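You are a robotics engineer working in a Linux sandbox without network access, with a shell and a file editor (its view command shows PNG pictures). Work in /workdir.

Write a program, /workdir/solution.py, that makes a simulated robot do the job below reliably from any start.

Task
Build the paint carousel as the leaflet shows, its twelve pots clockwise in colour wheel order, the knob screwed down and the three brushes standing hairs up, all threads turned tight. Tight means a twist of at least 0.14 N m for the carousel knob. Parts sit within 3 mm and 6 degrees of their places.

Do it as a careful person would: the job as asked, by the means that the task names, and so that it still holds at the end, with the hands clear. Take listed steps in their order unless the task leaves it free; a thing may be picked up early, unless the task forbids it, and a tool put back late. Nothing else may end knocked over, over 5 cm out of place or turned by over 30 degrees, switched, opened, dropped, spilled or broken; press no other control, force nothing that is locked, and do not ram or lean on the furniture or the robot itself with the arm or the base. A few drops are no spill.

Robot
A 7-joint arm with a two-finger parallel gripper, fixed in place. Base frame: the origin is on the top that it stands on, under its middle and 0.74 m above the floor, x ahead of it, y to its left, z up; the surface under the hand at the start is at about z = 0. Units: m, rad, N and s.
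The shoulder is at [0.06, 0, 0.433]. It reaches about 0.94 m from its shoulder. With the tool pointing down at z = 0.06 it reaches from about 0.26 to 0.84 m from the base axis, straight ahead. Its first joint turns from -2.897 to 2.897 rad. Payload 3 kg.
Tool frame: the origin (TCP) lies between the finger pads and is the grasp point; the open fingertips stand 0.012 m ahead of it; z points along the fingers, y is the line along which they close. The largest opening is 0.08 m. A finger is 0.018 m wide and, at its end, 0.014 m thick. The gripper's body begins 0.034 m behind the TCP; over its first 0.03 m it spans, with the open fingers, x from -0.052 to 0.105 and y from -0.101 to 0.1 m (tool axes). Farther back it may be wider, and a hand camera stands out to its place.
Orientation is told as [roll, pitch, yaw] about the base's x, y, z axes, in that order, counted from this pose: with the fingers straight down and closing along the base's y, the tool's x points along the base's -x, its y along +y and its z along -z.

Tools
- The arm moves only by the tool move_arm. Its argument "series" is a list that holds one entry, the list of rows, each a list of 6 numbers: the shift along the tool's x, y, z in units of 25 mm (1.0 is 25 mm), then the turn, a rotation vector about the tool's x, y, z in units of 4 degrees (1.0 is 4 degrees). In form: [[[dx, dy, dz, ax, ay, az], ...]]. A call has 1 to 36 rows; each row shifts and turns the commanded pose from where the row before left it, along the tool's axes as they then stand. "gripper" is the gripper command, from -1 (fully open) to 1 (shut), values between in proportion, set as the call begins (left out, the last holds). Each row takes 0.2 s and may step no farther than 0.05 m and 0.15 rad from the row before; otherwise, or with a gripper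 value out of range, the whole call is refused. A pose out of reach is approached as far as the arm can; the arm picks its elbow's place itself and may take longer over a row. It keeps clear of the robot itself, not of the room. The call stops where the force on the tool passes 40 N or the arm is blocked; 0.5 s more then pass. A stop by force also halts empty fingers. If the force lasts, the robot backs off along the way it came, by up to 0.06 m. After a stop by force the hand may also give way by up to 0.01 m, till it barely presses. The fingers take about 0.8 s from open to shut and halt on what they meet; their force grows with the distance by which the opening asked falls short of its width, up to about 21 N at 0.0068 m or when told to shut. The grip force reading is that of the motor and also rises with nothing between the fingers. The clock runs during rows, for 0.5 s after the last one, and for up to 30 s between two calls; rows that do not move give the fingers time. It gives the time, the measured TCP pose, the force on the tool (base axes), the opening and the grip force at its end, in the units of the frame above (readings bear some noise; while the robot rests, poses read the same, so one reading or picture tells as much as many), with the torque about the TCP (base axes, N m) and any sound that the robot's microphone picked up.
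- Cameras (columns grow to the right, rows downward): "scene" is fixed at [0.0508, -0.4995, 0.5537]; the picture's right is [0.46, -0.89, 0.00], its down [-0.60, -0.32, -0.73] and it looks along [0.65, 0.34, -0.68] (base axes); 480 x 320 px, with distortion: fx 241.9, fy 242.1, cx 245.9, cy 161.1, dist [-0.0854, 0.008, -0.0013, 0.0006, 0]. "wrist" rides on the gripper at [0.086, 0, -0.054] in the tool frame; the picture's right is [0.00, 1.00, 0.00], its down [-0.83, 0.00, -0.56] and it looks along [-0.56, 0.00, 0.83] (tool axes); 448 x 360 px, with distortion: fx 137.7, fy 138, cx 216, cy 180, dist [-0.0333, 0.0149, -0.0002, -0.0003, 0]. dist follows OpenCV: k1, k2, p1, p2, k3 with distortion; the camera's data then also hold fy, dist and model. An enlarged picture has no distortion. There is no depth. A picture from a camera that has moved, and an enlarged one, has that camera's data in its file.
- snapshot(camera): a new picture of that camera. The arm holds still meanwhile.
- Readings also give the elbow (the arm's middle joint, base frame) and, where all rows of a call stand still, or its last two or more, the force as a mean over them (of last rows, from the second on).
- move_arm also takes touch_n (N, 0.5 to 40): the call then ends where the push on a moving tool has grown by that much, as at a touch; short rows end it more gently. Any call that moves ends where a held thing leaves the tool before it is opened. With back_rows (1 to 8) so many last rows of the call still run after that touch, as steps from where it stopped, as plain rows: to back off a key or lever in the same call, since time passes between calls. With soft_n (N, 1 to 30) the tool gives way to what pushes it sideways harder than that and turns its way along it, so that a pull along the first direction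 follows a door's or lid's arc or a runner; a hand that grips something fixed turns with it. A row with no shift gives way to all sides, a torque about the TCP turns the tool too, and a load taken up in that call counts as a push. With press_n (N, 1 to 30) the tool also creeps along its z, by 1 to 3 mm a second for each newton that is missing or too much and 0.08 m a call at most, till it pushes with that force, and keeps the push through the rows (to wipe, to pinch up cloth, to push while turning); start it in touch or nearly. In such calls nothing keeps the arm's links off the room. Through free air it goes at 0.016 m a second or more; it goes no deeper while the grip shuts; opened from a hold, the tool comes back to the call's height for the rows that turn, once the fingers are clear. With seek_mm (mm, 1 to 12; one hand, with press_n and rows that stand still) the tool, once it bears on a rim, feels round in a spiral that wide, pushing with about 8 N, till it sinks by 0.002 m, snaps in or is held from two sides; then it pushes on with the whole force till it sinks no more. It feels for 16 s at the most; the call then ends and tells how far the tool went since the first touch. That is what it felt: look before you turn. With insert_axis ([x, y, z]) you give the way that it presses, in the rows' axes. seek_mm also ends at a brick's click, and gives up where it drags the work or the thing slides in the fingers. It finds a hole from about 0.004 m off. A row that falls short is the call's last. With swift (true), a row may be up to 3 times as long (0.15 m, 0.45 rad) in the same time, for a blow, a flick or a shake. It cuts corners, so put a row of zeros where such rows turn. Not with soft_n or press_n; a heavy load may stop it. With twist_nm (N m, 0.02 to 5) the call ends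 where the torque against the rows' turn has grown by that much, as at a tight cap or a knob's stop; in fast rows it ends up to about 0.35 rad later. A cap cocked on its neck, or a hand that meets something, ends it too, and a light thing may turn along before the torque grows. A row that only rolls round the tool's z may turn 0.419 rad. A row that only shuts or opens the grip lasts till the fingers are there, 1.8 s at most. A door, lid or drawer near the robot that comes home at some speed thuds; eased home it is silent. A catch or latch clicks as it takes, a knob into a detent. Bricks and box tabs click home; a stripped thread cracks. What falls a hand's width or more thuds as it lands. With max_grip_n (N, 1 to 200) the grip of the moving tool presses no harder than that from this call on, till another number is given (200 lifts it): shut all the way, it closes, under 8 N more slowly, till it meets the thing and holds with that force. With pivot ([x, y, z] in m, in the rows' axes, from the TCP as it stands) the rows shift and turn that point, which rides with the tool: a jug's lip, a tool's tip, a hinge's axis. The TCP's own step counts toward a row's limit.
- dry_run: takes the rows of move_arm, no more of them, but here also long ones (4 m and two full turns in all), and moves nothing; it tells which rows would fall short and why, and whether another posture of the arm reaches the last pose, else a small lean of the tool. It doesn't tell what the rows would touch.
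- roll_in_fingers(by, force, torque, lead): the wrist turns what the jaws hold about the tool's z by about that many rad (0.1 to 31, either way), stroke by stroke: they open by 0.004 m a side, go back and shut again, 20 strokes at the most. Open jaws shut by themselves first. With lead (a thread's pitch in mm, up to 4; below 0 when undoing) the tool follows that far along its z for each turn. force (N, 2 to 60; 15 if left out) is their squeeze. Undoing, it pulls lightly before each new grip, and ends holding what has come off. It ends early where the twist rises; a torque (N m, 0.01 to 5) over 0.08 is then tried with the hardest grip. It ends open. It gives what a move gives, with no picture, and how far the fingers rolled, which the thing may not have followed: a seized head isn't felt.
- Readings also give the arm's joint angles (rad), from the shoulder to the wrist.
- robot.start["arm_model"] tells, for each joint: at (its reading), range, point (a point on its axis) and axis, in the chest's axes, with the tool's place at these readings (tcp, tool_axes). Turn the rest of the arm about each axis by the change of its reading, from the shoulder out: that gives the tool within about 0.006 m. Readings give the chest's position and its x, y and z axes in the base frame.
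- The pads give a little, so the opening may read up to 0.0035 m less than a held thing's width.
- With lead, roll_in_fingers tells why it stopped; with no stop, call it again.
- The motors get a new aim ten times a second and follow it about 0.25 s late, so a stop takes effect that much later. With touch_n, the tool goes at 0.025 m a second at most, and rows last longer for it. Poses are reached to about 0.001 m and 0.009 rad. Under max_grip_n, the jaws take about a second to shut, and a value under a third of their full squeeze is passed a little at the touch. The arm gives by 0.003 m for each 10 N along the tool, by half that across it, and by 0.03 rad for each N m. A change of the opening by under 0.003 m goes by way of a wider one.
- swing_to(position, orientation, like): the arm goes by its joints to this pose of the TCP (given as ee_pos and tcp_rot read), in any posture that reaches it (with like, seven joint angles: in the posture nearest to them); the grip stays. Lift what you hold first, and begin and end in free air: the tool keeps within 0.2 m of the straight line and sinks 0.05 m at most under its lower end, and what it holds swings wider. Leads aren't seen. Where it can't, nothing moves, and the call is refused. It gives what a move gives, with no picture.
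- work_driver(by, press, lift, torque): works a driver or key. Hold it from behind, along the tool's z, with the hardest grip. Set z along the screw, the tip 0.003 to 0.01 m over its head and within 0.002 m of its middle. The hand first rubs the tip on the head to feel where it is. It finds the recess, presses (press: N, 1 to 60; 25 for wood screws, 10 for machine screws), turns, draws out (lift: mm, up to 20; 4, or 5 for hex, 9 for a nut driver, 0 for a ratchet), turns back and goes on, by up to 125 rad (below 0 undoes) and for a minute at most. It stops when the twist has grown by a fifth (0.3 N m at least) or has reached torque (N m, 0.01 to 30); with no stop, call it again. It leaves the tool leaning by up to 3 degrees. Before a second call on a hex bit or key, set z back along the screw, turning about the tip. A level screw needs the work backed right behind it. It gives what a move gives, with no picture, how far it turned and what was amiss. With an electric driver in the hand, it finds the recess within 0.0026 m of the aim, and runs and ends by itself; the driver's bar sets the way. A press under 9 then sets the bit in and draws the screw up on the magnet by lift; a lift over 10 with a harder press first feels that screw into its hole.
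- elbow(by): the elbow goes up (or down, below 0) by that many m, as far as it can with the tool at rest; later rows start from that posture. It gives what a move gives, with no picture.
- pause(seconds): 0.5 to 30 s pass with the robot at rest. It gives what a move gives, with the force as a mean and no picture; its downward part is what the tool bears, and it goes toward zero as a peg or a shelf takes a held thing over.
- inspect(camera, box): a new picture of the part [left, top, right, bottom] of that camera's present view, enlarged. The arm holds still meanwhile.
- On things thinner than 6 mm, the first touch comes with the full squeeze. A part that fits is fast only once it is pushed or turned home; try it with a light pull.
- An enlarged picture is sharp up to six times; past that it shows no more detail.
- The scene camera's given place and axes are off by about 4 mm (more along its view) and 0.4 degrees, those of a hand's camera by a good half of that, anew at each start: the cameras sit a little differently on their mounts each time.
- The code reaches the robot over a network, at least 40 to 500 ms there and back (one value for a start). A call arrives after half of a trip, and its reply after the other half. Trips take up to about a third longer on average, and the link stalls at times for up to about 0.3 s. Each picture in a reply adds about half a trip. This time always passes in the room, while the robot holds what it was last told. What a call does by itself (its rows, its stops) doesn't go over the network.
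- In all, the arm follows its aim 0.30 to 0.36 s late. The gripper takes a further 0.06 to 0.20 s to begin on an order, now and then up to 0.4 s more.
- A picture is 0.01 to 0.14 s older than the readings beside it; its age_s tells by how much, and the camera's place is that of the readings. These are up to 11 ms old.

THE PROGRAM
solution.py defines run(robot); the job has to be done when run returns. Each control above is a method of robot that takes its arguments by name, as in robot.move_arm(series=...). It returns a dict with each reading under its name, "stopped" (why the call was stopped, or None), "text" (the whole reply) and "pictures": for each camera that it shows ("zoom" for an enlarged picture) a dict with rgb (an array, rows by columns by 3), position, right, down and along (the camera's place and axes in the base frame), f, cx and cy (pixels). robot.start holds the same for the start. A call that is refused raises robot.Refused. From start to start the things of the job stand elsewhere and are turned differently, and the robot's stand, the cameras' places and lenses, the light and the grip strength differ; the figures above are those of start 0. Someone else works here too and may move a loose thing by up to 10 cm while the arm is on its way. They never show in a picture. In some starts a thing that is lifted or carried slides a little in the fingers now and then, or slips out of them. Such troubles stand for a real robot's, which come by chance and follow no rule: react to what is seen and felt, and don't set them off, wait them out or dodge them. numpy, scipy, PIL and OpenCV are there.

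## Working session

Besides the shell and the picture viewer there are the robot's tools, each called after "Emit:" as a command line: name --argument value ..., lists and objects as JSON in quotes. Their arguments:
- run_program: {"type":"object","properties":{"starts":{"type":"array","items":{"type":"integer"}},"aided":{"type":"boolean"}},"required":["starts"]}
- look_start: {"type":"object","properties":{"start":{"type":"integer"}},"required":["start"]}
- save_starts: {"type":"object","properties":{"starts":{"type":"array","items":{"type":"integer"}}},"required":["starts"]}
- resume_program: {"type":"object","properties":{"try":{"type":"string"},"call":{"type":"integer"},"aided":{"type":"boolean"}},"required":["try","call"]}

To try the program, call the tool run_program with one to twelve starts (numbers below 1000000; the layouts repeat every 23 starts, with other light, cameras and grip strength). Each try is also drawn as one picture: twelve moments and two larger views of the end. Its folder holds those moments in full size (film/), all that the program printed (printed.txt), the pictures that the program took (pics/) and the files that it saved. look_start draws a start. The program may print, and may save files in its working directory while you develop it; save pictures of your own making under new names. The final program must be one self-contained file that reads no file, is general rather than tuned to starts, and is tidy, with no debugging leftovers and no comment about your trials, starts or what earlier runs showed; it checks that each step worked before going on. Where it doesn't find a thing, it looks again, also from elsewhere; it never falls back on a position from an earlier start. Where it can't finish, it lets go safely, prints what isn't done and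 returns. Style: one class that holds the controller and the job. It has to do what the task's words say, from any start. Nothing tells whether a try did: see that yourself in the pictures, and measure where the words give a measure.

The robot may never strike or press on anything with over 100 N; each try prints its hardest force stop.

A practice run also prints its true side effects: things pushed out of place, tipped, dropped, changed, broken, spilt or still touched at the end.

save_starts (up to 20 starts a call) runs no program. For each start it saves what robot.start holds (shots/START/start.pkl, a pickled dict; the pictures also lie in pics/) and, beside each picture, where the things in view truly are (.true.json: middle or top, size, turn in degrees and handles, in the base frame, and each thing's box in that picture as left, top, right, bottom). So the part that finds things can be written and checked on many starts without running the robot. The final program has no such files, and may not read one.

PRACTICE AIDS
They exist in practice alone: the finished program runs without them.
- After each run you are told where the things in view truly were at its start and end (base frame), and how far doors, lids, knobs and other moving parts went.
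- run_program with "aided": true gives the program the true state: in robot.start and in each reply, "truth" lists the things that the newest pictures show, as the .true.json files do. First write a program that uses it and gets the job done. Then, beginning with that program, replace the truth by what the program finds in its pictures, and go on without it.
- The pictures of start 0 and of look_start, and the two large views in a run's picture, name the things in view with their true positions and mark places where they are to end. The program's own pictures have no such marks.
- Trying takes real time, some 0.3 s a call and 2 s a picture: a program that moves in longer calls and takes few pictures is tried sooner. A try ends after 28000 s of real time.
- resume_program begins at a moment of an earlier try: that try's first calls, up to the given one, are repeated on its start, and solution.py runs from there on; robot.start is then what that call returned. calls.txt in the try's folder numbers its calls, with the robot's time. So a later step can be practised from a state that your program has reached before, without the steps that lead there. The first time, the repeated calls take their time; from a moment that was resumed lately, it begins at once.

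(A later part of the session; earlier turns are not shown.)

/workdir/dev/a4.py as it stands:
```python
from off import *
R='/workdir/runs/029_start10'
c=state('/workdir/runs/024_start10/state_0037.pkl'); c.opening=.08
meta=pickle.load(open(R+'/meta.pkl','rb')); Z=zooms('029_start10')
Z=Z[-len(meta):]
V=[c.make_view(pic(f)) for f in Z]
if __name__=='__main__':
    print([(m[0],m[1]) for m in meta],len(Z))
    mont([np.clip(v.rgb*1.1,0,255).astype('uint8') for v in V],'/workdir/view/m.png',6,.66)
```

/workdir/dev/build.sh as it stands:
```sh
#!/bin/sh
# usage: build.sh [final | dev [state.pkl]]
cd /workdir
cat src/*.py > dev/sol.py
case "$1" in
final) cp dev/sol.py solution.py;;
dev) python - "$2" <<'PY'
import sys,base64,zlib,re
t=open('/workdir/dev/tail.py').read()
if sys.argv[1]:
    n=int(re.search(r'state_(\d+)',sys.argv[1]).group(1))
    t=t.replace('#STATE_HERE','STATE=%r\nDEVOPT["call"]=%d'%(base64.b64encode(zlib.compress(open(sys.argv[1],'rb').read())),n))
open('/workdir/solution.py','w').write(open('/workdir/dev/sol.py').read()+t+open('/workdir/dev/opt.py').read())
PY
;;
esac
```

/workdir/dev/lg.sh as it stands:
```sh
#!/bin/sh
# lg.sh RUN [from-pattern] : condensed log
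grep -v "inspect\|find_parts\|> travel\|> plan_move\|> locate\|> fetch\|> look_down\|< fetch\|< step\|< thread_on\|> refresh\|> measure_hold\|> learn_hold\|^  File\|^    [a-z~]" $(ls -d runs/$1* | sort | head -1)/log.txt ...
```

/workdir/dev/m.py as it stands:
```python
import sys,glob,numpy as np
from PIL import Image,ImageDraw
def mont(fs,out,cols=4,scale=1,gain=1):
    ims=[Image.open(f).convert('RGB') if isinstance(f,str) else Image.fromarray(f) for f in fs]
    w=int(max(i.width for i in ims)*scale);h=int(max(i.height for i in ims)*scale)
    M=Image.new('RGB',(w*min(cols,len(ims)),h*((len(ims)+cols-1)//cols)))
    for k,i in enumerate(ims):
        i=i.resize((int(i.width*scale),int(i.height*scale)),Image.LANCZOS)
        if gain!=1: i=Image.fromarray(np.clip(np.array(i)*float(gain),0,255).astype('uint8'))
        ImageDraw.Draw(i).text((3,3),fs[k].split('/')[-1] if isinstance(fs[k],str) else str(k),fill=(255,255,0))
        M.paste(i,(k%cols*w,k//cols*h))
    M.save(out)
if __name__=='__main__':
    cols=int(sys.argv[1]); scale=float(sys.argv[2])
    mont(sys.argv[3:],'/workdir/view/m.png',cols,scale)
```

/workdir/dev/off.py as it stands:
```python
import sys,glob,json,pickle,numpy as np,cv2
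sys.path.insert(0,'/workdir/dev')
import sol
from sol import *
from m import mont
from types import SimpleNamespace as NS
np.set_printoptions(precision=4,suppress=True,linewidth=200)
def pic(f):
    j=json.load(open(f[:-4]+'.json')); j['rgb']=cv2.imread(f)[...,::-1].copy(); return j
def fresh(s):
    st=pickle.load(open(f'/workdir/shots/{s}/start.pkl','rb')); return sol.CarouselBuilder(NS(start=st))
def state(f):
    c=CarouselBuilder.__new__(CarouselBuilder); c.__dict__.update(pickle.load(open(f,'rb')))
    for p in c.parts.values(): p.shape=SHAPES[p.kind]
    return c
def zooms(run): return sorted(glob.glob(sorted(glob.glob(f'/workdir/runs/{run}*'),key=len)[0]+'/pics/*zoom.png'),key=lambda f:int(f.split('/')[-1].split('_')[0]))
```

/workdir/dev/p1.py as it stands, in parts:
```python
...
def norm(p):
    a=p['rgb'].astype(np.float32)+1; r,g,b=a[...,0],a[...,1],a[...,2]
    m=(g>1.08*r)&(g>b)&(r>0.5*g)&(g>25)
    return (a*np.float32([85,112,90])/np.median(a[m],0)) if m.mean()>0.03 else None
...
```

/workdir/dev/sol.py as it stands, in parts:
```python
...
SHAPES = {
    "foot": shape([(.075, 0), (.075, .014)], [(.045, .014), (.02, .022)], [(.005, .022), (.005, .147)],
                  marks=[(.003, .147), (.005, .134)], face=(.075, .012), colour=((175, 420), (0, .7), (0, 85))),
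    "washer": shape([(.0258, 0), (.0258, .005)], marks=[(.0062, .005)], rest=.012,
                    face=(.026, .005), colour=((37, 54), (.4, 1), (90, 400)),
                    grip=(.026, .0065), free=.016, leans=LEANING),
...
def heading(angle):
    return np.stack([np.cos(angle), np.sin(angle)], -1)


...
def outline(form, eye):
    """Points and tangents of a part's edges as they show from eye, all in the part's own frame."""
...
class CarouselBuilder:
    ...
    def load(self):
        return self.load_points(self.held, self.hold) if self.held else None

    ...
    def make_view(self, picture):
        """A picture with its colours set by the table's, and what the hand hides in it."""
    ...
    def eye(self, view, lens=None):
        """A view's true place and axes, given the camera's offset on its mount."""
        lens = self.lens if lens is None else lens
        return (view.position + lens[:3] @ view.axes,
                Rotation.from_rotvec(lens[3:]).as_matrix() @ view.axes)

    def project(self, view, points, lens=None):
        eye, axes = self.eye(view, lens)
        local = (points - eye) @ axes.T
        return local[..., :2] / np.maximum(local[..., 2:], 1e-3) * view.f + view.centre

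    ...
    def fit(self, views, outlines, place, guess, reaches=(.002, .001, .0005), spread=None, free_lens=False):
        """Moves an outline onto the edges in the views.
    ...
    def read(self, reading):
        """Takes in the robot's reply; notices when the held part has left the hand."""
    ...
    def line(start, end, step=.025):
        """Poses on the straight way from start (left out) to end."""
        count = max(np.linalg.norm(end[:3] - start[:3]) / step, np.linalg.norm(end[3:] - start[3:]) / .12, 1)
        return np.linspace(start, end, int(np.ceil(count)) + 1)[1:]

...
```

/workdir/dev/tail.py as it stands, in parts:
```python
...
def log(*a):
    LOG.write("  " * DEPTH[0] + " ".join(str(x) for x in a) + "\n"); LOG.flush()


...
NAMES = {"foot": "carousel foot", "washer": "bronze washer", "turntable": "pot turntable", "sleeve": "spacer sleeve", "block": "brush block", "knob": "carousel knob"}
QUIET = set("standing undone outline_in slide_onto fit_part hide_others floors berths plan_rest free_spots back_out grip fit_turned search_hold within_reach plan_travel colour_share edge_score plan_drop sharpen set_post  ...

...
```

```bash
cd /workdir; grep -a "fit calib\|< measure_post\|< locate block" runs/035_start28/log.txt | cut -c1-210; cd dev; python m.py 3 .7 ../runs/035_start28/f0047* ../runs/035_start28/f0053* ../runs/035_start28/f00*post*; cd ..; sh dev/lg.sh 035_start32 "> step brush 1" 150 | cut -c1-190 | head -130
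```

```text
        < locate block@[0.4199 0.1366] z0.0000 t0.00 f2.57 s0.92  
        < locate block@[0.4222 0.1352] z0.0000 t0.00 f2.71 s0.73  
        < locate block@[0.4204 0.1364] z0.0000 t0.00 f-2.84 s0.86  
        < locate block@[0.4183 0.1365] z0.0000 t0.00 f-2.39 s0.80  
        < locate block@[0.4173 0.1347] z0.0000 t0.00 f-2.99 s0.89  
        < locate block@[0.4184 0.1321] z0.0000 t0.00 f-0.94 s0.74  
        < locate block@[0.4183 0.132 ] z0.0000 t0.00 f-2.34 s0.86  
        fit calibrate [ 0.4196  0.1342 -0.0022 -0.0002 -0.0012  0.0008  0.0022 -0.0023] support 0.50
        < locate block@[0.4209 0.134 ] z0.0000 t0.00 f2.52 s0.93  
        < measure_post  [0.2769 0.2711] TRUE@42 {'centre': [0.276, 0.271, 0.074], 'size': [0.149, 0.149, 0.147], 'yaw': -3.0, 'tilt': 0, 'foot_top_z': [0.0, 0.147]} 
> step brush 1 loose
> mount brush 1
> place_for brush 1
> read_block
#379 t=738 rows=6 {} [0.2835, 0.4088, 0.2186] F [-0.9, -0.7, 0.3] w 0.0399 0.2  
fit read_block [0.281  0.3478 0.7933] support 0.63
< read_block  [[0.2947 0.3616],[0.2621 0.3526],[0.2862 0.329 ]] 
> hardest_hole brush 1
> holds brush 1 [0.7600,1.2500,-1.0000,1.4500]
< holds <generator object CarouselBuilder.holds at 0x7f24ec84b840>  
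> leads_up [[0.2947 0.3616 0.279  0.8905 0.76  ],[0.2821 0.3461 0.279  0.8905 0.76  ],[0.2821 0.3461 0.289  0.8905 0.76  ]] 0.0100 arr(123, 3) [brush 
< leads_up True  
> leads_up [[0.2947 0.3616 0.297  0.8905 0.76  ]] 0.0260 None [brush 1]
< leads_up True  
> leads_up [[0.2947 0.3616 0.279  0.8905 1.25  ],[0.2821 0.3461 0.279  0.8905 1.25  ],[0.2821 0.3461 0.289  0.8905 1.25  ]] 0.0100 arr(123, 3) [brush 
< leads_up True  
> leads_up [[0.2947 0.3616 0.297  0.8905 1.25  ]] 0.0260 None [brush 1]
< leads_up True  
> leads_up [[ 0.2947  0.3616  0.279   4.0321 -1.    ],[ 0.3073  0.3772  0.279   4.0321 -1.    ],[ 0.3073  0.3772  0.289   4.0321 -1.    ]] 0.0100 arr(
< leads_up True  
> leads_up [[ 0.2947  0.3616  0.297   4.0321 -1.    ]] 0.0260 None [brush 1]
< leads_up True  
> leads_up [[0.2947 0.3616 0.279  0.8905 1.45  ],[0.2821 0.3461 0.279  0.8905 1.45  ],[0.2821 0.3461 0.289  0.8905 1.45  ]] 0.0100 arr(123, 3) [brush 
< leads_up True  
> leads_up [[0.2947 0.3616 0.297  0.8905 1.45  ]] 0.0260 None [brush 1]
< leads_up True  
> holds brush 1 [0.7600,1.2500,-1.0000,1.4500]
< holds <generator object CarouselBuilder.holds at 0x7f24ec84b840>  
> leads_up [[0.2621 0.3526 0.279  2.7782 0.76  ],[0.2808 0.3455 0.279  2.7782 0.76  ],[0.2808 0.3455 0.289  2.7782 0.76  ]] 0.0100 arr(123, 3) [brush 
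< leads_up True  
> leads_up [[0.2621 0.3526 0.297  2.7782 0.76  ]] 0.0260 None [brush 1]
< leads_up True  
> leads_up [[0.2621 0.3526 0.279  2.7782 1.25  ],[0.2808 0.3455 0.279  2.7782 1.25  ],[0.2808 0.3455 0.289  2.7782 1.25  ]] 0.0100 arr(123, 3) [brush 
< leads_up True  
> leads_up [[0.2621 0.3526 0.297  2.7782 1.25  ]] 0.0260 None [brush 1]
< leads_up True  
> leads_up [[0.2621 0.3526 0.279  2.7782 1.45  ],[0.2808 0.3455 0.279  2.7782 1.45  ],[0.2808 0.3455 0.289  2.7782 1.45  ]] 0.0100 arr(123, 3) [brush 
< leads_up True  
> leads_up [[0.2621 0.3526 0.297  2.7782 1.45  ]] 0.0260 None [brush 1]
< leads_up True  
> holds brush 1 [0.7600,1.2500,-1.0000,1.4500]
< holds <generator object CarouselBuilder.holds at 0x7f24ec84b840>  
> leads_up [[ 0.2862  0.329   0.279   1.9109 -1.    ],[ 0.2929  0.3101  0.279   1.9109 -1.    ],[ 0.2929  0.3101  0.289   1.9109 -1.    ]] 0.0100 arr(
< leads_up True  
> leads_up [[ 0.2862  0.329   0.297   1.9109 -1.    ]] 0.0260 None [brush 1]
< leads_up True  
< hardest_hole [0.2862 0.329 ]  
< place_for [[0.2862 0.329 ],0.1000,0.1350]  
> take brush 1 [0.7600,1.2500,-1.0000,1.4500] fn
> holds brush 1 [0.7600,1.2500,-1.0000,1.4500]
< holds <generator object CarouselBuilder.holds at 0x7f24ec84b840>  
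> leads_up [[0.5381 0.4457 0.175  2.5655 0.76  ]] 0.0100 arr(123, 3) [brush 1]
< leads_up True  
> leads_up [[0.5381 0.4457 0.202  2.5655 0.76  ]] 0.0260 None [brush 1]
< leads_up True  
> leads_up [[0.2862 0.329  0.279  1.0382 0.76  ],[0.2761 0.3117 0.279  1.0382 0.76  ],[0.2761 0.3117 0.289  1.0382 0.76  ]] 0.0100 arr(123, 3) [brush 
< leads_up True  
> leads_up [[0.2862 0.329  0.297  1.0382 0.76  ]] 0.0260 None [brush 1]
< leads_up True  
< plan_move plan([0.5381 0.4457 0.105  2.5655 0.76  ] cost 0.18 z 0.005 tilt 0.00 n1/1)  
#381 t=741 rows=3 {gripper:0.3500} [0.2835, 0.4087, 0.2188] F [-0.03, -0.02, -0.23] w 0.026 0.0  
#382 t=744 rows=13 {} [0.5401, 0.4475, 0.2006] F [-0.2, -0.4, -0.9] w 0.026 0.1  
#383 t=745 rows=2 {} [0.5376, 0.4459, 0.2019] F [0.2, 0.3, 0.4] w 0.026 0.0  
> follow_moves
< follow_moves False  
> measure_part brush 1
fit fit_part [-0.0014  0.0025 -0.     -0.      0.     -0.    ] support 0.78
< locate brush 1@[0.5475 0.4602] z0.0050 t0.00 f0.38 s0.78  
#386 t=747 rows=2 {} [0.5468, 0.459, 0.2029] F [-0.4, 0.1, 0.7] w 0.026 0.1  
#387 t=748 rows=2 {} [0.5477, 0.4605, 0.2019] F [-0.4, 0.9, -0.3] w 0.026 0.0  
#388 t=753 rows=11 {touch_n:4.0000} [0.5472, 0.4617, 0.1055] F [0.2, 0.6, -0.7] w 0.026 0.0  
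#389 t=754 rows=2 {} [0.5479, 0.46, 0.1056] F [0.3, 0.5, 0.1] w 0.026 0.1  
#390 t=756 rows=3 {gripper:1.0000} [0.5479, 0.46, 0.1057] F [-0.01, 0.09, 0.24] w 0.0098 20.0  
#391 t=758 rows=8 {} [0.5478, 0.4587, 0.1451] F [0.0, -0.8, -0.1] w 0.0098 19.5  
#392 t=759 rows=3 {} [0.5472, 0.461, 0.176] F [0.5, 0.3, 0.2] w 0.0098 20.1  
fit search_hold [ 0.0115 -0.0005  0.1027  0.8373] support 0.68
fit search_hold [ 0.0106 -0.0005  0.1087  0.8294] support 0.85
fit search_hold [ 0.0048 -0.0005  0.1127  0.7781] support 0.83
fit search_hold [ 0.0108 -0.001   0.1068  0.832 ] support 0.71
fit search_hold [ 0.0055 -0.0005  0.1107  0.7834] support 0.83
fit search_hold [ 0.0078 -0.0005  0.1247  0.8073] support 0.81
fit search_hold [ 0.0078 -0.0005  0.1227  0.8066] support 0.84
fit search_hold [ 0.0082 -0.0005  0.1208  0.8094] support 0.72
fit search_hold [ 0.0099 -0.0008  0.1128  0.8244] support 0.86
fit search_hold [ 0.0017 -0.0002  0.1227  0.7574] support 0.85
< learn_hold  hold([ 0.0017 -0.0002  0.1227] 0.757) 
< take True  
> bring fn
> leads_up [[0.2873 0.3303 0.3017 1.0382 0.7574],[0.2771 0.3131 0.3017 1.0382 0.7574],[0.2771 0.3131 0.3117 1.0382 0.7574]] 0.0100 arr(123, 3) [brush 
< leads_up True  
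> leads_up [[0.2873 0.3303 0.3117 1.0382 0.7574]] 0.0260 None [brush 1]
< leads_up True  
#394 t=762 rows=4 {} [0.5491, 0.4607, 0.2468] F [0.2, -0.3, -0.7] w 0.0098 20.3  
#395 t=766 rows=15 {} [0.2744, 0.315, 0.3114] F [0.3, 0.4, -0.3] w 0.0098 19.9  
#396 t=767 rows=2 {} [0.2775, 0.3119, 0.3111] F [0.5, -0.3, -0.6] w 0.0098 20.4  
fit measure_hold [ 0.0017 -0.0004  0.1227  0.7574] support 0.43
fit search_hold [-0.0053 -0.0002  0.1347  0.9386] support 0.50
fit search_hold [ 0.0019 -0.0002  0.1186  0.8041] support 0.45
fit search_hold [ 0.0077 -0.0002  0.1287  1.0384] support 0.33
fit search_hold [ 0.0028 -0.0002  0.1187  1.0044] support 0.67
fit search_hold [-0.0019 -0.0002  0.1287  0.7825] support 0.24
< measure_hold True hold([ 0.0028 -0.0002  0.1187] 1.004) 
> leads_up [[0.2878 0.3313 0.2977 1.0382 1.0044],[0.2776 0.3141 0.2977 1.0382 1.0044],[0.2776 0.3141 0.3077 1.0382 1.0044]] 0.0100 arr(123, 3) [brush 
< leads_up True  
> leads_up [[0.2878 0.3313 0.3077 1.0382 1.0044]] 0.0260 None [brush 1]
< leads_up True  
#398 t=769 rows=4 {} [0.2776, 0.3149, 0.3071] F [-0.4, -0.2, 0.7] w 0.0098 20.4  
fit measure_hold [ 0.0028 -0.0004  0.1187  1.0044] support 0.56
fit search_hold [0.008  0.0004 0.1168 0.8543] support 0.60
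fit search_hold [-0.0001  0.0008  0.1146  0.7817] support 0.45
fit search_hold [-0.0003  0.0009  0.1166  0.7822] support 0.45
fit search_hold [-0.0057 -0.0002  0.1147  0.9306] support 0.25
fit search_hold [-0.0058 -0.0002  0.1167  0.9301] support 0.30
< measure_hold True hold([0.008  0.0004 0.1168] 0.854) 
> leads_up [[0.2899 0.3361 0.2958 1.0382 0.8543],[0.2797 0.3189 0.2958 1.0382 0.8543],[0.2797 0.3189 0.3058 1.0382 0.8543]] 0.0100 arr(123, 3) [brush 
< leads_up True  
> leads_up [[0.2899 0.3361 0.3058 1.0382 0.8543]] 0.0260 None [brush 1]
< leads_up True  
#400 t=771 rows=3 {} [0.2799, 0.3177, 0.3059] F [-0.2, -0.1, -0.4] w 0.0098 20.0  
fit measure_hold [0.008  0.0005 0.1168 0.8543] support 0.65
fit search_hold [0.0081 0.0007 0.1147 0.8529] support 0.60
fit search_hold [0.008  0.0005 0.1168 0.853 ] support 0.70
fit search_hold [0.003  0.0005 0.1147 1.0056] support 0.50
fit search_hold [0.003  0.0005 0.1127 1.0059] support 0.40
fit search_hold [0.003  0.0006 0.1167 1.0041] support 0.50
< measure_hold False hold([0.008  0.0005 0.1168] 0.853) 
#402 t=773 rows=4 {touch_n:4.0000} [0.2803, 0.3184, 0.2964] F [-0.2, 0.4, -1.1] w 0.0098 20.0  
#403 t=774 rows=6 {touch_n:4.0000} [0.2892, 0.3355, 0.2952] F [0.0, -0.6, -0.1] w 0.0098 19.8  
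< bring plan([0.2899 0.3361 0.2168 1.0382 0.8543] cost 0.00 z 0.100 tilt 0.00 n3/1)  
> insert plan([0.2899 0.3361 0.2168 1.0382 0.8543] cost 0.00 z 0.100 tilt 0.00 n3/1) 0.1350 0.0055
```

View /workdir/view/m.png

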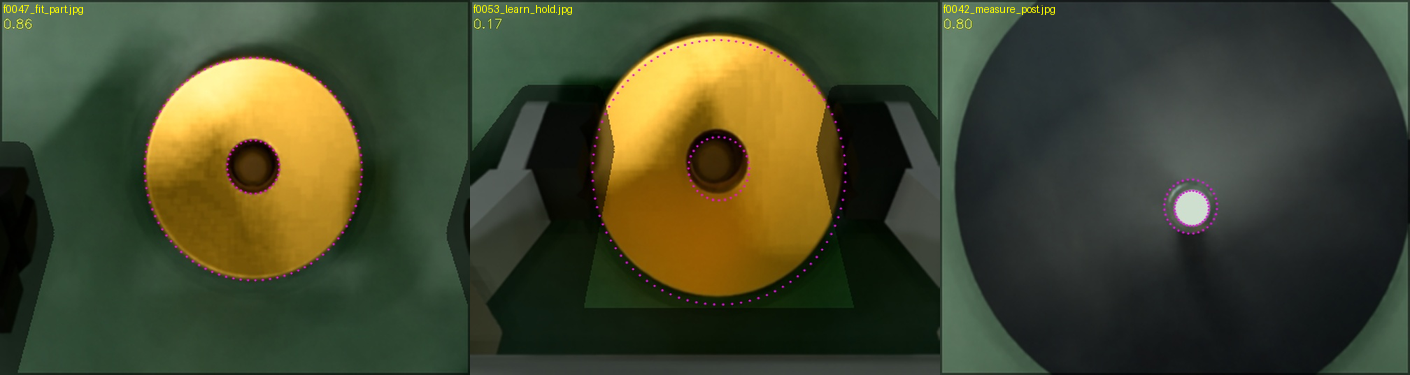

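```bash
cd /workdir; sed -i 's/QUIET = set("standing/QUIET = set("holds leads_up standing/' dev/tail.py; sed -i 's/grep -a/grep -a/' dev/lg.sh; cat dev/lg.sh; cd dev; python m.py 4 .55 ../runs/035_start32/f038[0-9]* ../runs/035_start32/f039* ../runs/035_start32/f040* ../runs/035_start32/f041*| head -3; ls ../runs/035_start32/f0{38,39,40,41}*
```

```text
#!/bin/sh
# lg.sh RUN [from-pattern] : condensed log
grep -v "inspect\|find_parts\|> travel\|> plan_move\|> locate\|> fetch\|> look_down\|< fetch\|< step\|< thread_on\|> refresh\|> measure_hold\|> learn_hold\|^  File\|^    [a-z~]" $(ls -d runs/$1* | sort | head -1)/log.txt | sed 's/^ *//; s/move_arm //; s/T \[[^]]*\] //; s/.size.: \[[^]]*\], //; s/stopped in row/row/; s/: the force on the tool changed.*/ touch/' | awk -v p="$2" 'p==""||index($0,p){f=1} f' | cut -c1-${3:-190}
../runs/035_start32/f0380_read_block.jpg
../runs/035_start32/f0385_fit_part.jpg
../runs/035_start32/f0393_search_hold.jpg
../runs/035_start32/f0397_measure_hold.jpg
../runs/035_start32/f0397_search_hold.jpg
../runs/035_start32/f0399_measure_hold.jpg
../runs/035_start32/f0399_search_hold.jpg
../runs/035_start32/f0401_measure_hold.jpg
../runs/035_start32/f0401_search_hold.jpg
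../runs/035_start32/f0406_measure_hold.jpg
../runs/035_start32/f0406_search_hold.jpg
../runs/035_start32/f0409_measure_hold.jpg
../runs/035_start32/f0409_search_hold.jpg
../runs/035_start32/f0412_measure_hold.jpg
../runs/035_start32/f0412_search_hold.jpg
```

View /workdir/view/m.png

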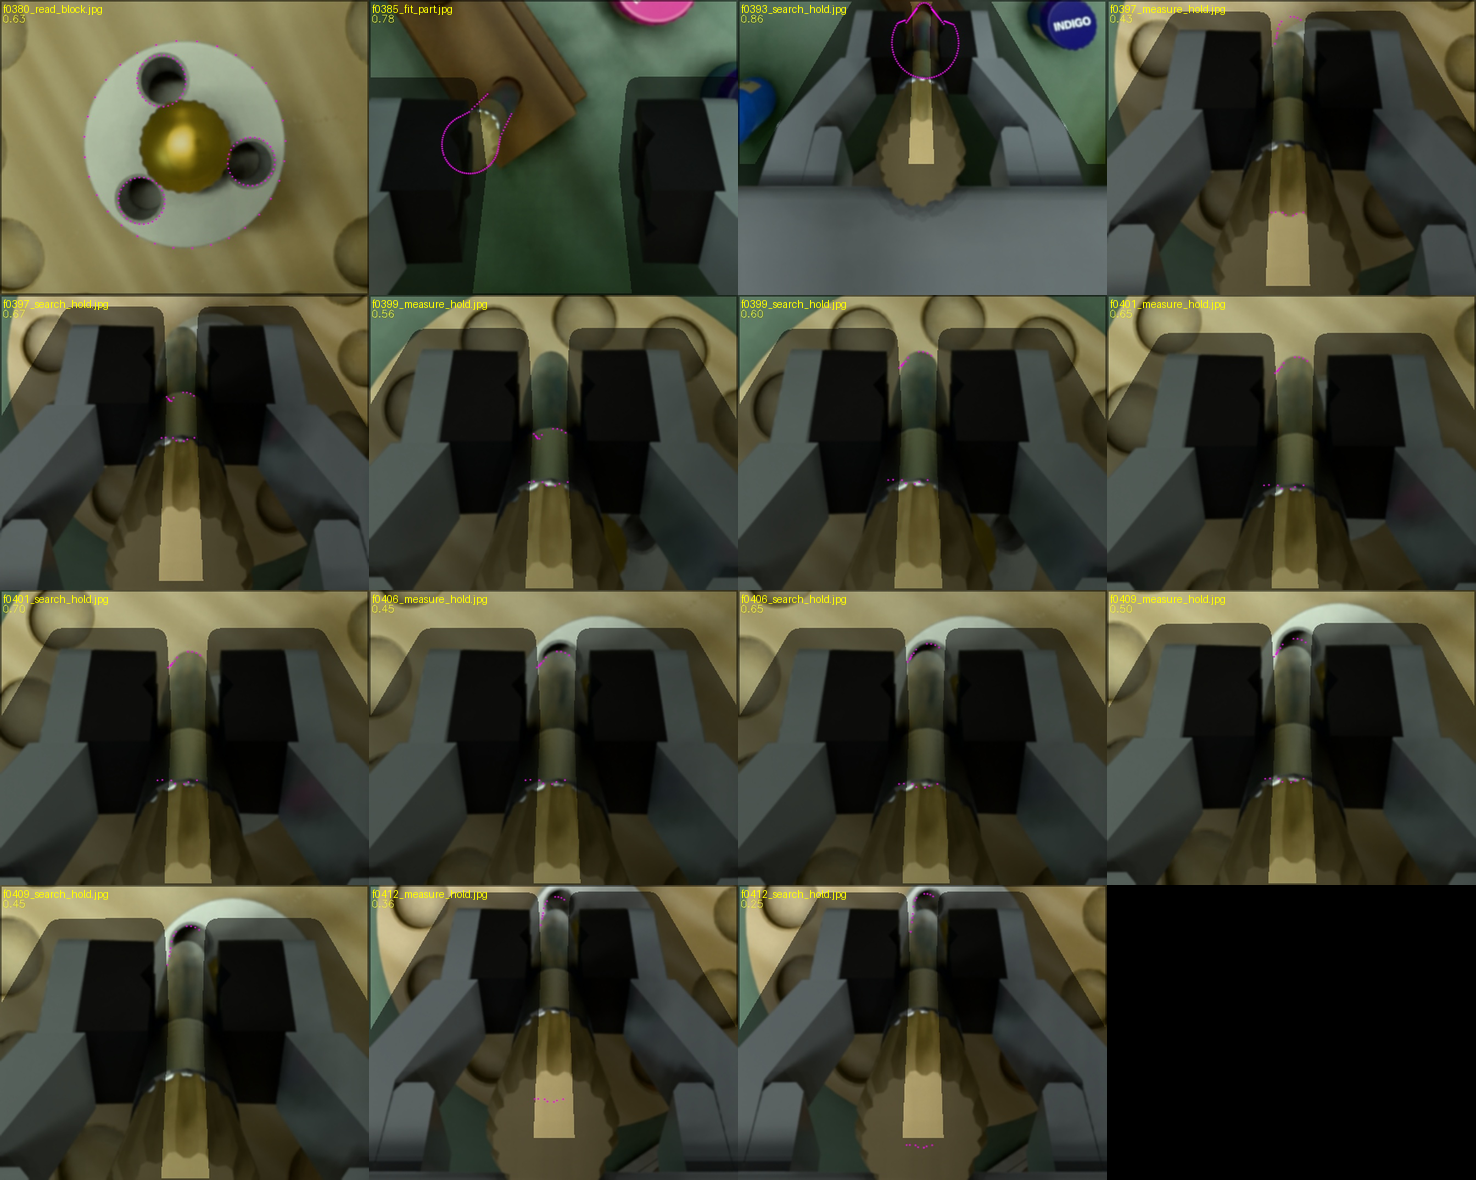

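```bash
cd /workdir/dev; cat a5.py | head -30; python - <<'E'
import pickle,glob
print(pickle.load(open(glob.glob('/workdir/runs/029_start10/meta.pkl')[0],'rb'))); print(glob.glob('/workdir/runs/029_start10/state*'))
E
python m.py 4 .8 $(python -c "
from off import *
print(*zooms('029_start10')[-7:])")
```

```text
from a4 import *
def fitprof(views,xy,z,make,p0,reaches=(.002,.001,.001,.0005,.0005),axis=None):
    x=np.r_[xy,p0]
    def pts(x,v):
        sh=make(x[2:]); o=np.r_[x[:2],z]; P,T=outline(sh,c.eye(v)[0]-o); return P+o,T
    for reach in reaches:
        E=[c.edges(v,*pts(x,v),max(2.,round(reach*v.f/np.linalg.norm(v.position-np.r_[x[:2],z])))) for v in views]
        def res(y): return np.concatenate([((c.project(v,pts(y,v)[0])-e.pixels)*e.normals).sum(1)*e.weights for v,e in zip(views,E)]+[(y[2:]-p0)/.002])
        x=least_squares(res,x,loss='cauchy',x_scale=1e-3,diff_step=None,max_nfev=20,jac=lambda y:np.stack([(res(y+d)-res(y-d))/1e-4 for d in np.eye(len(y))*5e-5],1)).x
    ims=[]
    for v in views:
        im=cv2.resize(np.clip(v.rgb*1.2,0,255).astype('uint8'),None,fx=1.5,fy=1.5)
        for p in (c.project(v,pts(x,v)[0])+.5)*1.5-.5: cv2.circle(im,tuple(int(round(q*16)) for q in p),20,(255,0,255),-1,cv2.LINE_AA,4)
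        ims.append(im)
    return x,ims
S=lambda prof,marks=():NS(profile=prof,marks=marks)
if __name__=='__main__':
    ims=[]
    x,i=fitprof(V[0:3],c.parts['knob'].xy,0,lambda p:S([(p[0],p[1]),(p[0],p[2]),(p[3],p[4]),(p[5],p[6])]),np.array([.012,.004,.015,.008,.0185,.004,.02])); print('knob',x*1e3); ims+=i
    x,i=fitprof(V[3:6],c.parts['sleeve'].xy,0,lambda p:S([(p[0],p[1]),(p[0],p[2])],[(p[3],.02)]),np.array([.012,.0,.02,.0065])); print('sleeve',x*1e3); ims+=i
    x,i=fitprof(V[6:9],c.parts['washer'].xy,.012,lambda p:S([(p[0],p[1]),(p[0],p[2])],[(p[3],.005)]),np.array([.026,.0,.005,.0062])); print('washer',x*1e3); ims+=i
    x,i=fitprof(V[11:14],c.parts['block'].xy,0,lambda p:S([(p[0],p[1]),(p[0],p[2])],[(p[3],.04)]),np.array([.029,.0,.04,.0062])); print('block',x*1e3); ims+=i
    mont(ims,'/workdir/view/m.png',6,.47)
[('knob', 'top', 39), ('knob', 'side', 44), ('knob', 'side', 51), ('sleeve', 'top', 55), ('sleeve', 'side', 60), ('sleeve', 'side', 65), ('washer', 'top', 71), ('washer', 'side', 76), ('washer', 'side', 83), ('green', 'top', 89), ('green', 'side', 94), ('block', 'top', 100), ('block', 'side', 105), ('block', 'side', 110), ('turntable', 'top', 116), ('turntable', 'side', 123), ('turntable', 'side', 130), ('brush 1', 'side', 138), ('brush 1', 'side', 143), ('brush 1', 'side', 147), ('brush 1', 'side', 150), ('brush 3', 'side', 153), ('brush 3', 'side', 158)]
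[]
```

View /workdir/view/m.png

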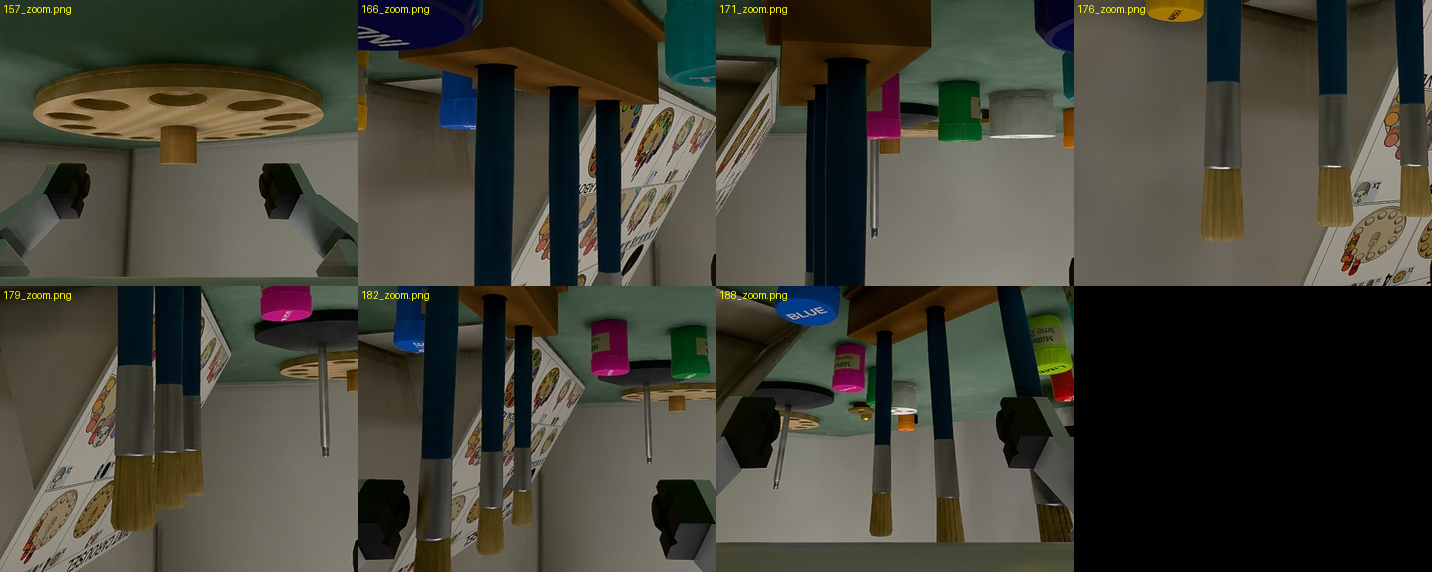

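```bash
cd /workdir/dev; head -12 a4.py; grep -a -n "> examine\|< locate brush\|< examine" ../runs/035_start36/log.txt | cut -c1-150 | head -12; cat >> off.py <<'E'
import re
def shots(run):
    d=sorted(glob.glob(f'/workdir/runs/{run}*'),key=len)[0]
    return dict(zip([int(m) for m in re.findall(r'#(\d+) inspect',open(d+'/log.txt',errors='ignore').read())],zooms(run)))
def state_at(run,n):
    d=sorted(glob.glob(f'/workdir/runs/{run}*'),key=len)[0]
    return state([f for f in sorted(glob.glob(d+'/state_[0-9]*.pkl')) if int(f[-8:-4])<=n][-1])
E
sh ../dev/build.sh; cd ..; sh dev/lg.sh 035_start36 "> examine" 170 | head -24
```

```text
from off import *
R='/workdir/runs/029_start10'
c=state('/workdir/runs/024_start10/state_0037.pkl'); c.opening=.08
meta=pickle.load(open(R+'/meta.pkl','rb')); Z=zooms('029_start10')
Z=Z[-len(meta):]
V=[c.make_view(pic(f)) for f in Z]
if __name__=='__main__':
    print([(m[0],m[1]) for m in meta],len(Z))
    mont([np.clip(v.rgb*1.1,0,255).astype('uint8') for v in V],'/workdir/view/m.png',6,.66)
1476:          < locate brush 1@[0.6625 0.437 ] z0.0050 t0.00 f1.59 s0.78  
1536:        < locate brush 1@[0.2484 0.3016] z0.1000 t0.00 f-0.51 s0.83  
1616:          < locate brush 2@[0.6171 0.4534] z0.0050 t0.00 f-1.28 s0.86  
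1923:      > examine brush 2 [ 0.4887 -0.0044]
1934:      < examine False  
1947:      > examine brush 2 [ 0.5121 -0.018 ]
1973:        < locate brush 2@[ 0.5187 -0.0221] z0.0090 t1.57 f-0.52 s0.57  
1974:      < examine True  
2066:          < locate brush 2@[ 0.5252 -0.0256] z0.0090 t1.57 f-0.52 s0.73  
2240:      > examine brush 2 [0.3815 0.0356]
2264:      < examine False  
2273:      > examine brush 2 [0.3879 0.0368]
> examine brush 2 [ 0.4887 -0.0044]
#442 t=889 rows=6 {} [0.428, 0.0069, 0.1598] F [0.9, 0.2, -0.5] w 0.0256 0.1  
> swing [0.4272 0.005  0.1608 2.9897 0.35  ] [ 0.1128  0.2758 -0.0033  2.9483  0.2121 -0.4301 -3.0883]
#443 swing_to t=893 rows=  [0.4272, 0.0055, 0.1605] F [-0.5, 0.2, 0.1] w 0.0256 0.0  
#444 pause t=894 rows= {seconds:0.5000} [0.4272, 0.0053, 0.1605] F [0.11, 0.18, 0.0] w 0.0256 0.0  
< swing True  
> blobs [view] brush 2 0.0060 [[ 0.3737 -0.1194],[0.6037 0.1106]] 0.0010
< blobs []  
< examine False  
#446 t=897 rows=10 {} [0.5763, -0.063, 0.2767] F [0.2, 0.4, 0.1] w 0.0256 0.0  
> swing [ 0.5779 -0.0636  0.276   2.4167  0.    ] [-0.1224  0.1553  0.      2.3154  0.      0.6709 -2.5392]
#447 swing_to t=900 rows=  [0.5782, -0.0634, 0.276] F [-1.4, 0.2, 0.0] w 0.0256 0.1  
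#448 pause t=901 rows= {seconds:0.5000} [0.5782, -0.0634, 0.2759] F [-0.01, -0.34, -0.24] w 0.0256 0.1  
< swing True  
> find_rack [view,view]
> blobs [view,view] brush 2 0.0060 [[-0.348 -0.12 ],[0.908 0.72 ]]
< blobs [rec]  
> examine brush 2 [ 0.5121 -0.018 ]
#451 t=904 rows=9 {} [0.4637, 0.0217, 0.1625] F [-0.2, -0.4, -1.2] w 0.0256 0.0  
> swing [0.4637 0.0213 0.1608 2.4603 0.35  ] [-0.0546  0.2465 -0.0039  2.6152 -1.6109  0.2007 -0.936 ]
#452 swing_to t=906 rows=  [0.4634, 0.0215, 0.1605] F [0.0, -0.5, -0.4] w 0.0256 0.0  
#453 pause t=907 rows= {seconds:0.5000} [0.4634, 0.0215, 0.1605] F [-0.18, 0.0, -0.16] w 0.0256 0.1  
< swing True  
> blobs [view] brush 2 0.0060 [[ 0.3971 -0.133 ],[0.6271 0.097 ]] 0.0010
```

```bash
cd /workdir/dev; cat > a16.py <<'E'
from a4 import *
def unwarp(c,v,o,axis,lo=-.005,hi=.16,half=.012,cell=.000125):
    side=np.cross(axis,c.eye(v)[0]-o); side/=np.linalg.norm(side)
    h,r=np.meshgrid(np.arange(lo,hi,cell),np.arange(-half,half,cell))
    u=np.float32(c.project(v,o+h[...,None]*axis+r[...,None]*side)); im=cv2.remap(v.rgb,u[...,0],u[...,1],cv2.INTER_CUBIC)
    im=np.clip(im*1.5,0,255).astype('uint8')
    for t in np.arange(0,.151,.01): x=int(round((t-lo)/cell)); cv2.line(im,(x,0),(x,12),(255,255,0),1)
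    for t in (-.005,.005): y=int(round((t+half)/cell)); im[y,::8]=(255,0,255)
    return im
if __name__=='__main__':
    xy=c.parts['brush 1'].xy; up=np.array([0,0,1.])
    x,s=c.fit(V[-6:-2],[(lambda o:(o[0][(o[0][:,2]>.035)&(o[0][:,2]<.125)],o[1][(o[0][:,2]>.035)&(o[0][:,2]<.125)]))(outline(SHAPES['brush'],c.eye(v)[0]-np.r_[xy,.005])) for v in V[-6:-2]],lambda x:(np.eye(3),np.r_[x,.005]),xy,(.004,.003,.002,.001)); print(xy,x,s)
    ims=[unwarp(c,V[k],np.r_[x,.005],up) for k in (-6,-4,-3)]
    F=shots('035_start36'); d=state_at('035_start36',460); d.opening=.026
    n=[k for k in F if k>453][0]; v=d.make_view(pic(F[n])); ax=np.r_[heading(-.52),0]
    ims.append(unwarp(d,v,np.r_[.5187,-.0221,.0055]-.075*ax,ax,half=.016))
    n=[k for k in F if k>453][1]; v=d.make_view(pic(F[n])); ims.append(unwarp(d,v,np.r_[.5187,-.0221,.0055]-.075*ax,ax,half=.016))
    cv2.imwrite('/workdir/view/m.png',np.vstack(ims)[...,::-1])
E
python a16.py
```

```text
[0.4663 0.037 ] [0.4654 0.0399] 0.09572727339608329
```

View /workdir/view/m.png

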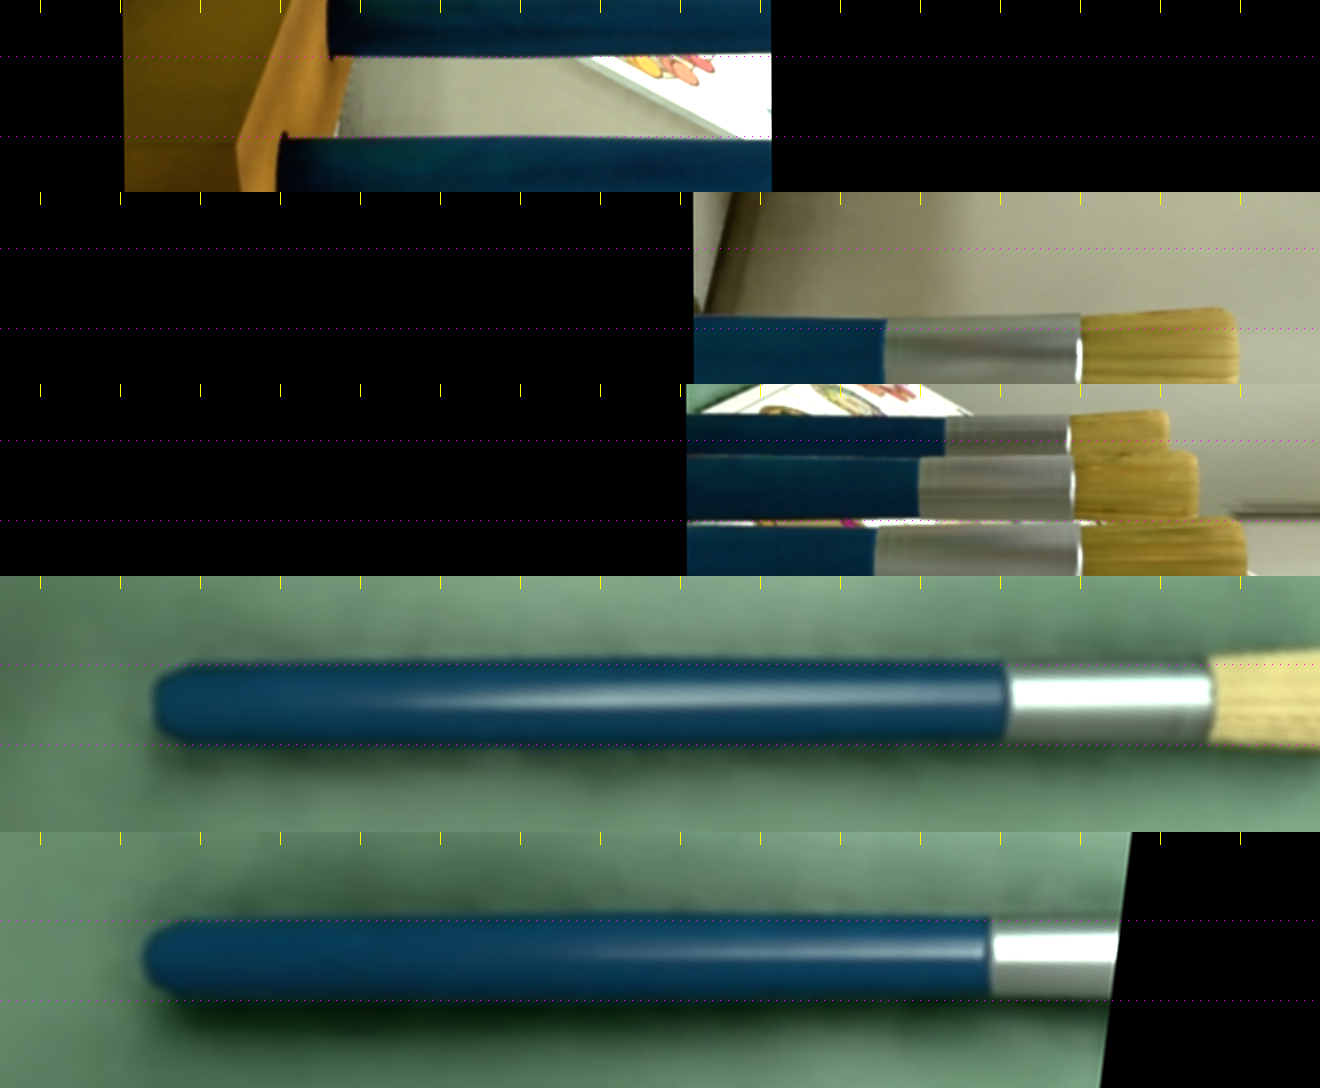

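```bash
cd /workdir; for s in 32 39 43; do grep -a -m1 -B9 "! measure_post" runs/035_start$s/log.txt | sed 's/^ *//' | cut -c1-150 | grep -a "fit\|inspect\|find_parts {"; done; echo; grep -a -m1 -B14 "no clear way" runs/035_start32/log.txt | sed 's/^ *//' | cut -c1-170; echo; grep -a -v leads_up runs/035_start45/log.txt | grep -a -m1 -B16 -A3 "arm was held up" | sed 's/^ *//' | cut -c1-250;  cd dev; python m.py 5 .5 $(for s in 32 39 43; do ls ../runs/035_start$s/f*measure_post.jpg | tail -1; done) $(ls ../runs/035_start34/f*fit_part.jpg | awk -F/f '$NF>"0340"' | head -7)
```

```text
#508 inspect [70, 28, 362, 263]
< find_parts {turntable:[0.2791 0.3156]}  
#510 inspect [163, 102, 270, 188]
fit measure_post [0.2717 0.3096] support 0.10
#781 inspect [70, 28, 362, 262]
< find_parts {turntable:[0.3533 0.4953]}  
#783 inspect [163, 102, 270, 188]
fit measure_post [0.3603 0.4817] support 0.20
#436 inspect [71, 27, 363, 262]
< find_parts {turntable:[0.2681 0.3558]}  
#438 inspect [162, 102, 269, 188]
fit measure_post [0.2694 0.3651] support 0.20

< follow_moves False  
#513 inspect [70, 28, 362, 263]
> find_parts [view] [turntable] [[0.0091 0.0456],[0.5491 0.5856]]
< find_parts {turntable:[0.2791 0.3156]}  
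#514 inspect [162, 102, 269, 188]
fit measure_post [0.2718 0.3096] support 0.09
! measure_post RuntimeError('the post does not show')
! recover RuntimeError('the post does not show')
> let_go
#515 move_arm t=943 rows=24 {touch_n:10.0000} [0.2372, 0.2702, 0.3317] F [-0.9, -0.6, -0.5] T [0.01, 0.0, 0.01] w 0.0261 0.0  
> recover
> measure_post
> look_down [0.2791 0.3156] 0.3000
> travel [0.2367 0.27   0.2198 3.9641 0.35  ]
! travel RuntimeError('there is no clear way for the arm')

#406 move_arm t=834 rows=8 {} [0.3997, 0.3327, 0.3494] F [-0.6, -0.2, 0.0] T [-0.01, 0.02, -0.03] w 0.0262 0.1  
#407 inspect [178, 159, 253, 219]
> locate [view] [brush 1] 0.0160
fit fit_part [ 0.0005  0.0002  0.     -0.     -0.     -0.    ] support 0.43
< locate brush 1@[0.383  0.3052] z0.1000 t0.00 f2.73 s0.43  
< sits True  
< mount   cpu 2.7
< step   cpu 2.7
> step brush 2 loose
> mount brush 2
> place_for brush 2
> read_block
> look_down [0.3923 0.2937] 0.3000
> travel [0.3504 0.2476 0.2198 3.9738 0.35  ]
#408 move_arm t=837 rows=7 {} [0.3504, 0.2485, 0.2634] F [0.0, 1.0, 0.4] T [-0.04, 0.02, 0.09] w 0.0262 0.1  
#409 move_arm t=840 rows=7 {} [0.3897, 0.2885, 0.2374] F [0.3, -0.3, 30.6] T [0.67, 0.15, 0.08] w 0.0264 0.1 STOP stopped in row 6: the force on the tool passed its limit at  {'stops so far': '1, the hardest at 58 N', 'stopped in row 6': 'the force o
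! travel RuntimeError('the arm was held up')
! look_down RuntimeError('the arm was held up')
! read_block RuntimeError('the arm was held up')
! place_for RuntimeError('the arm was held up')
```

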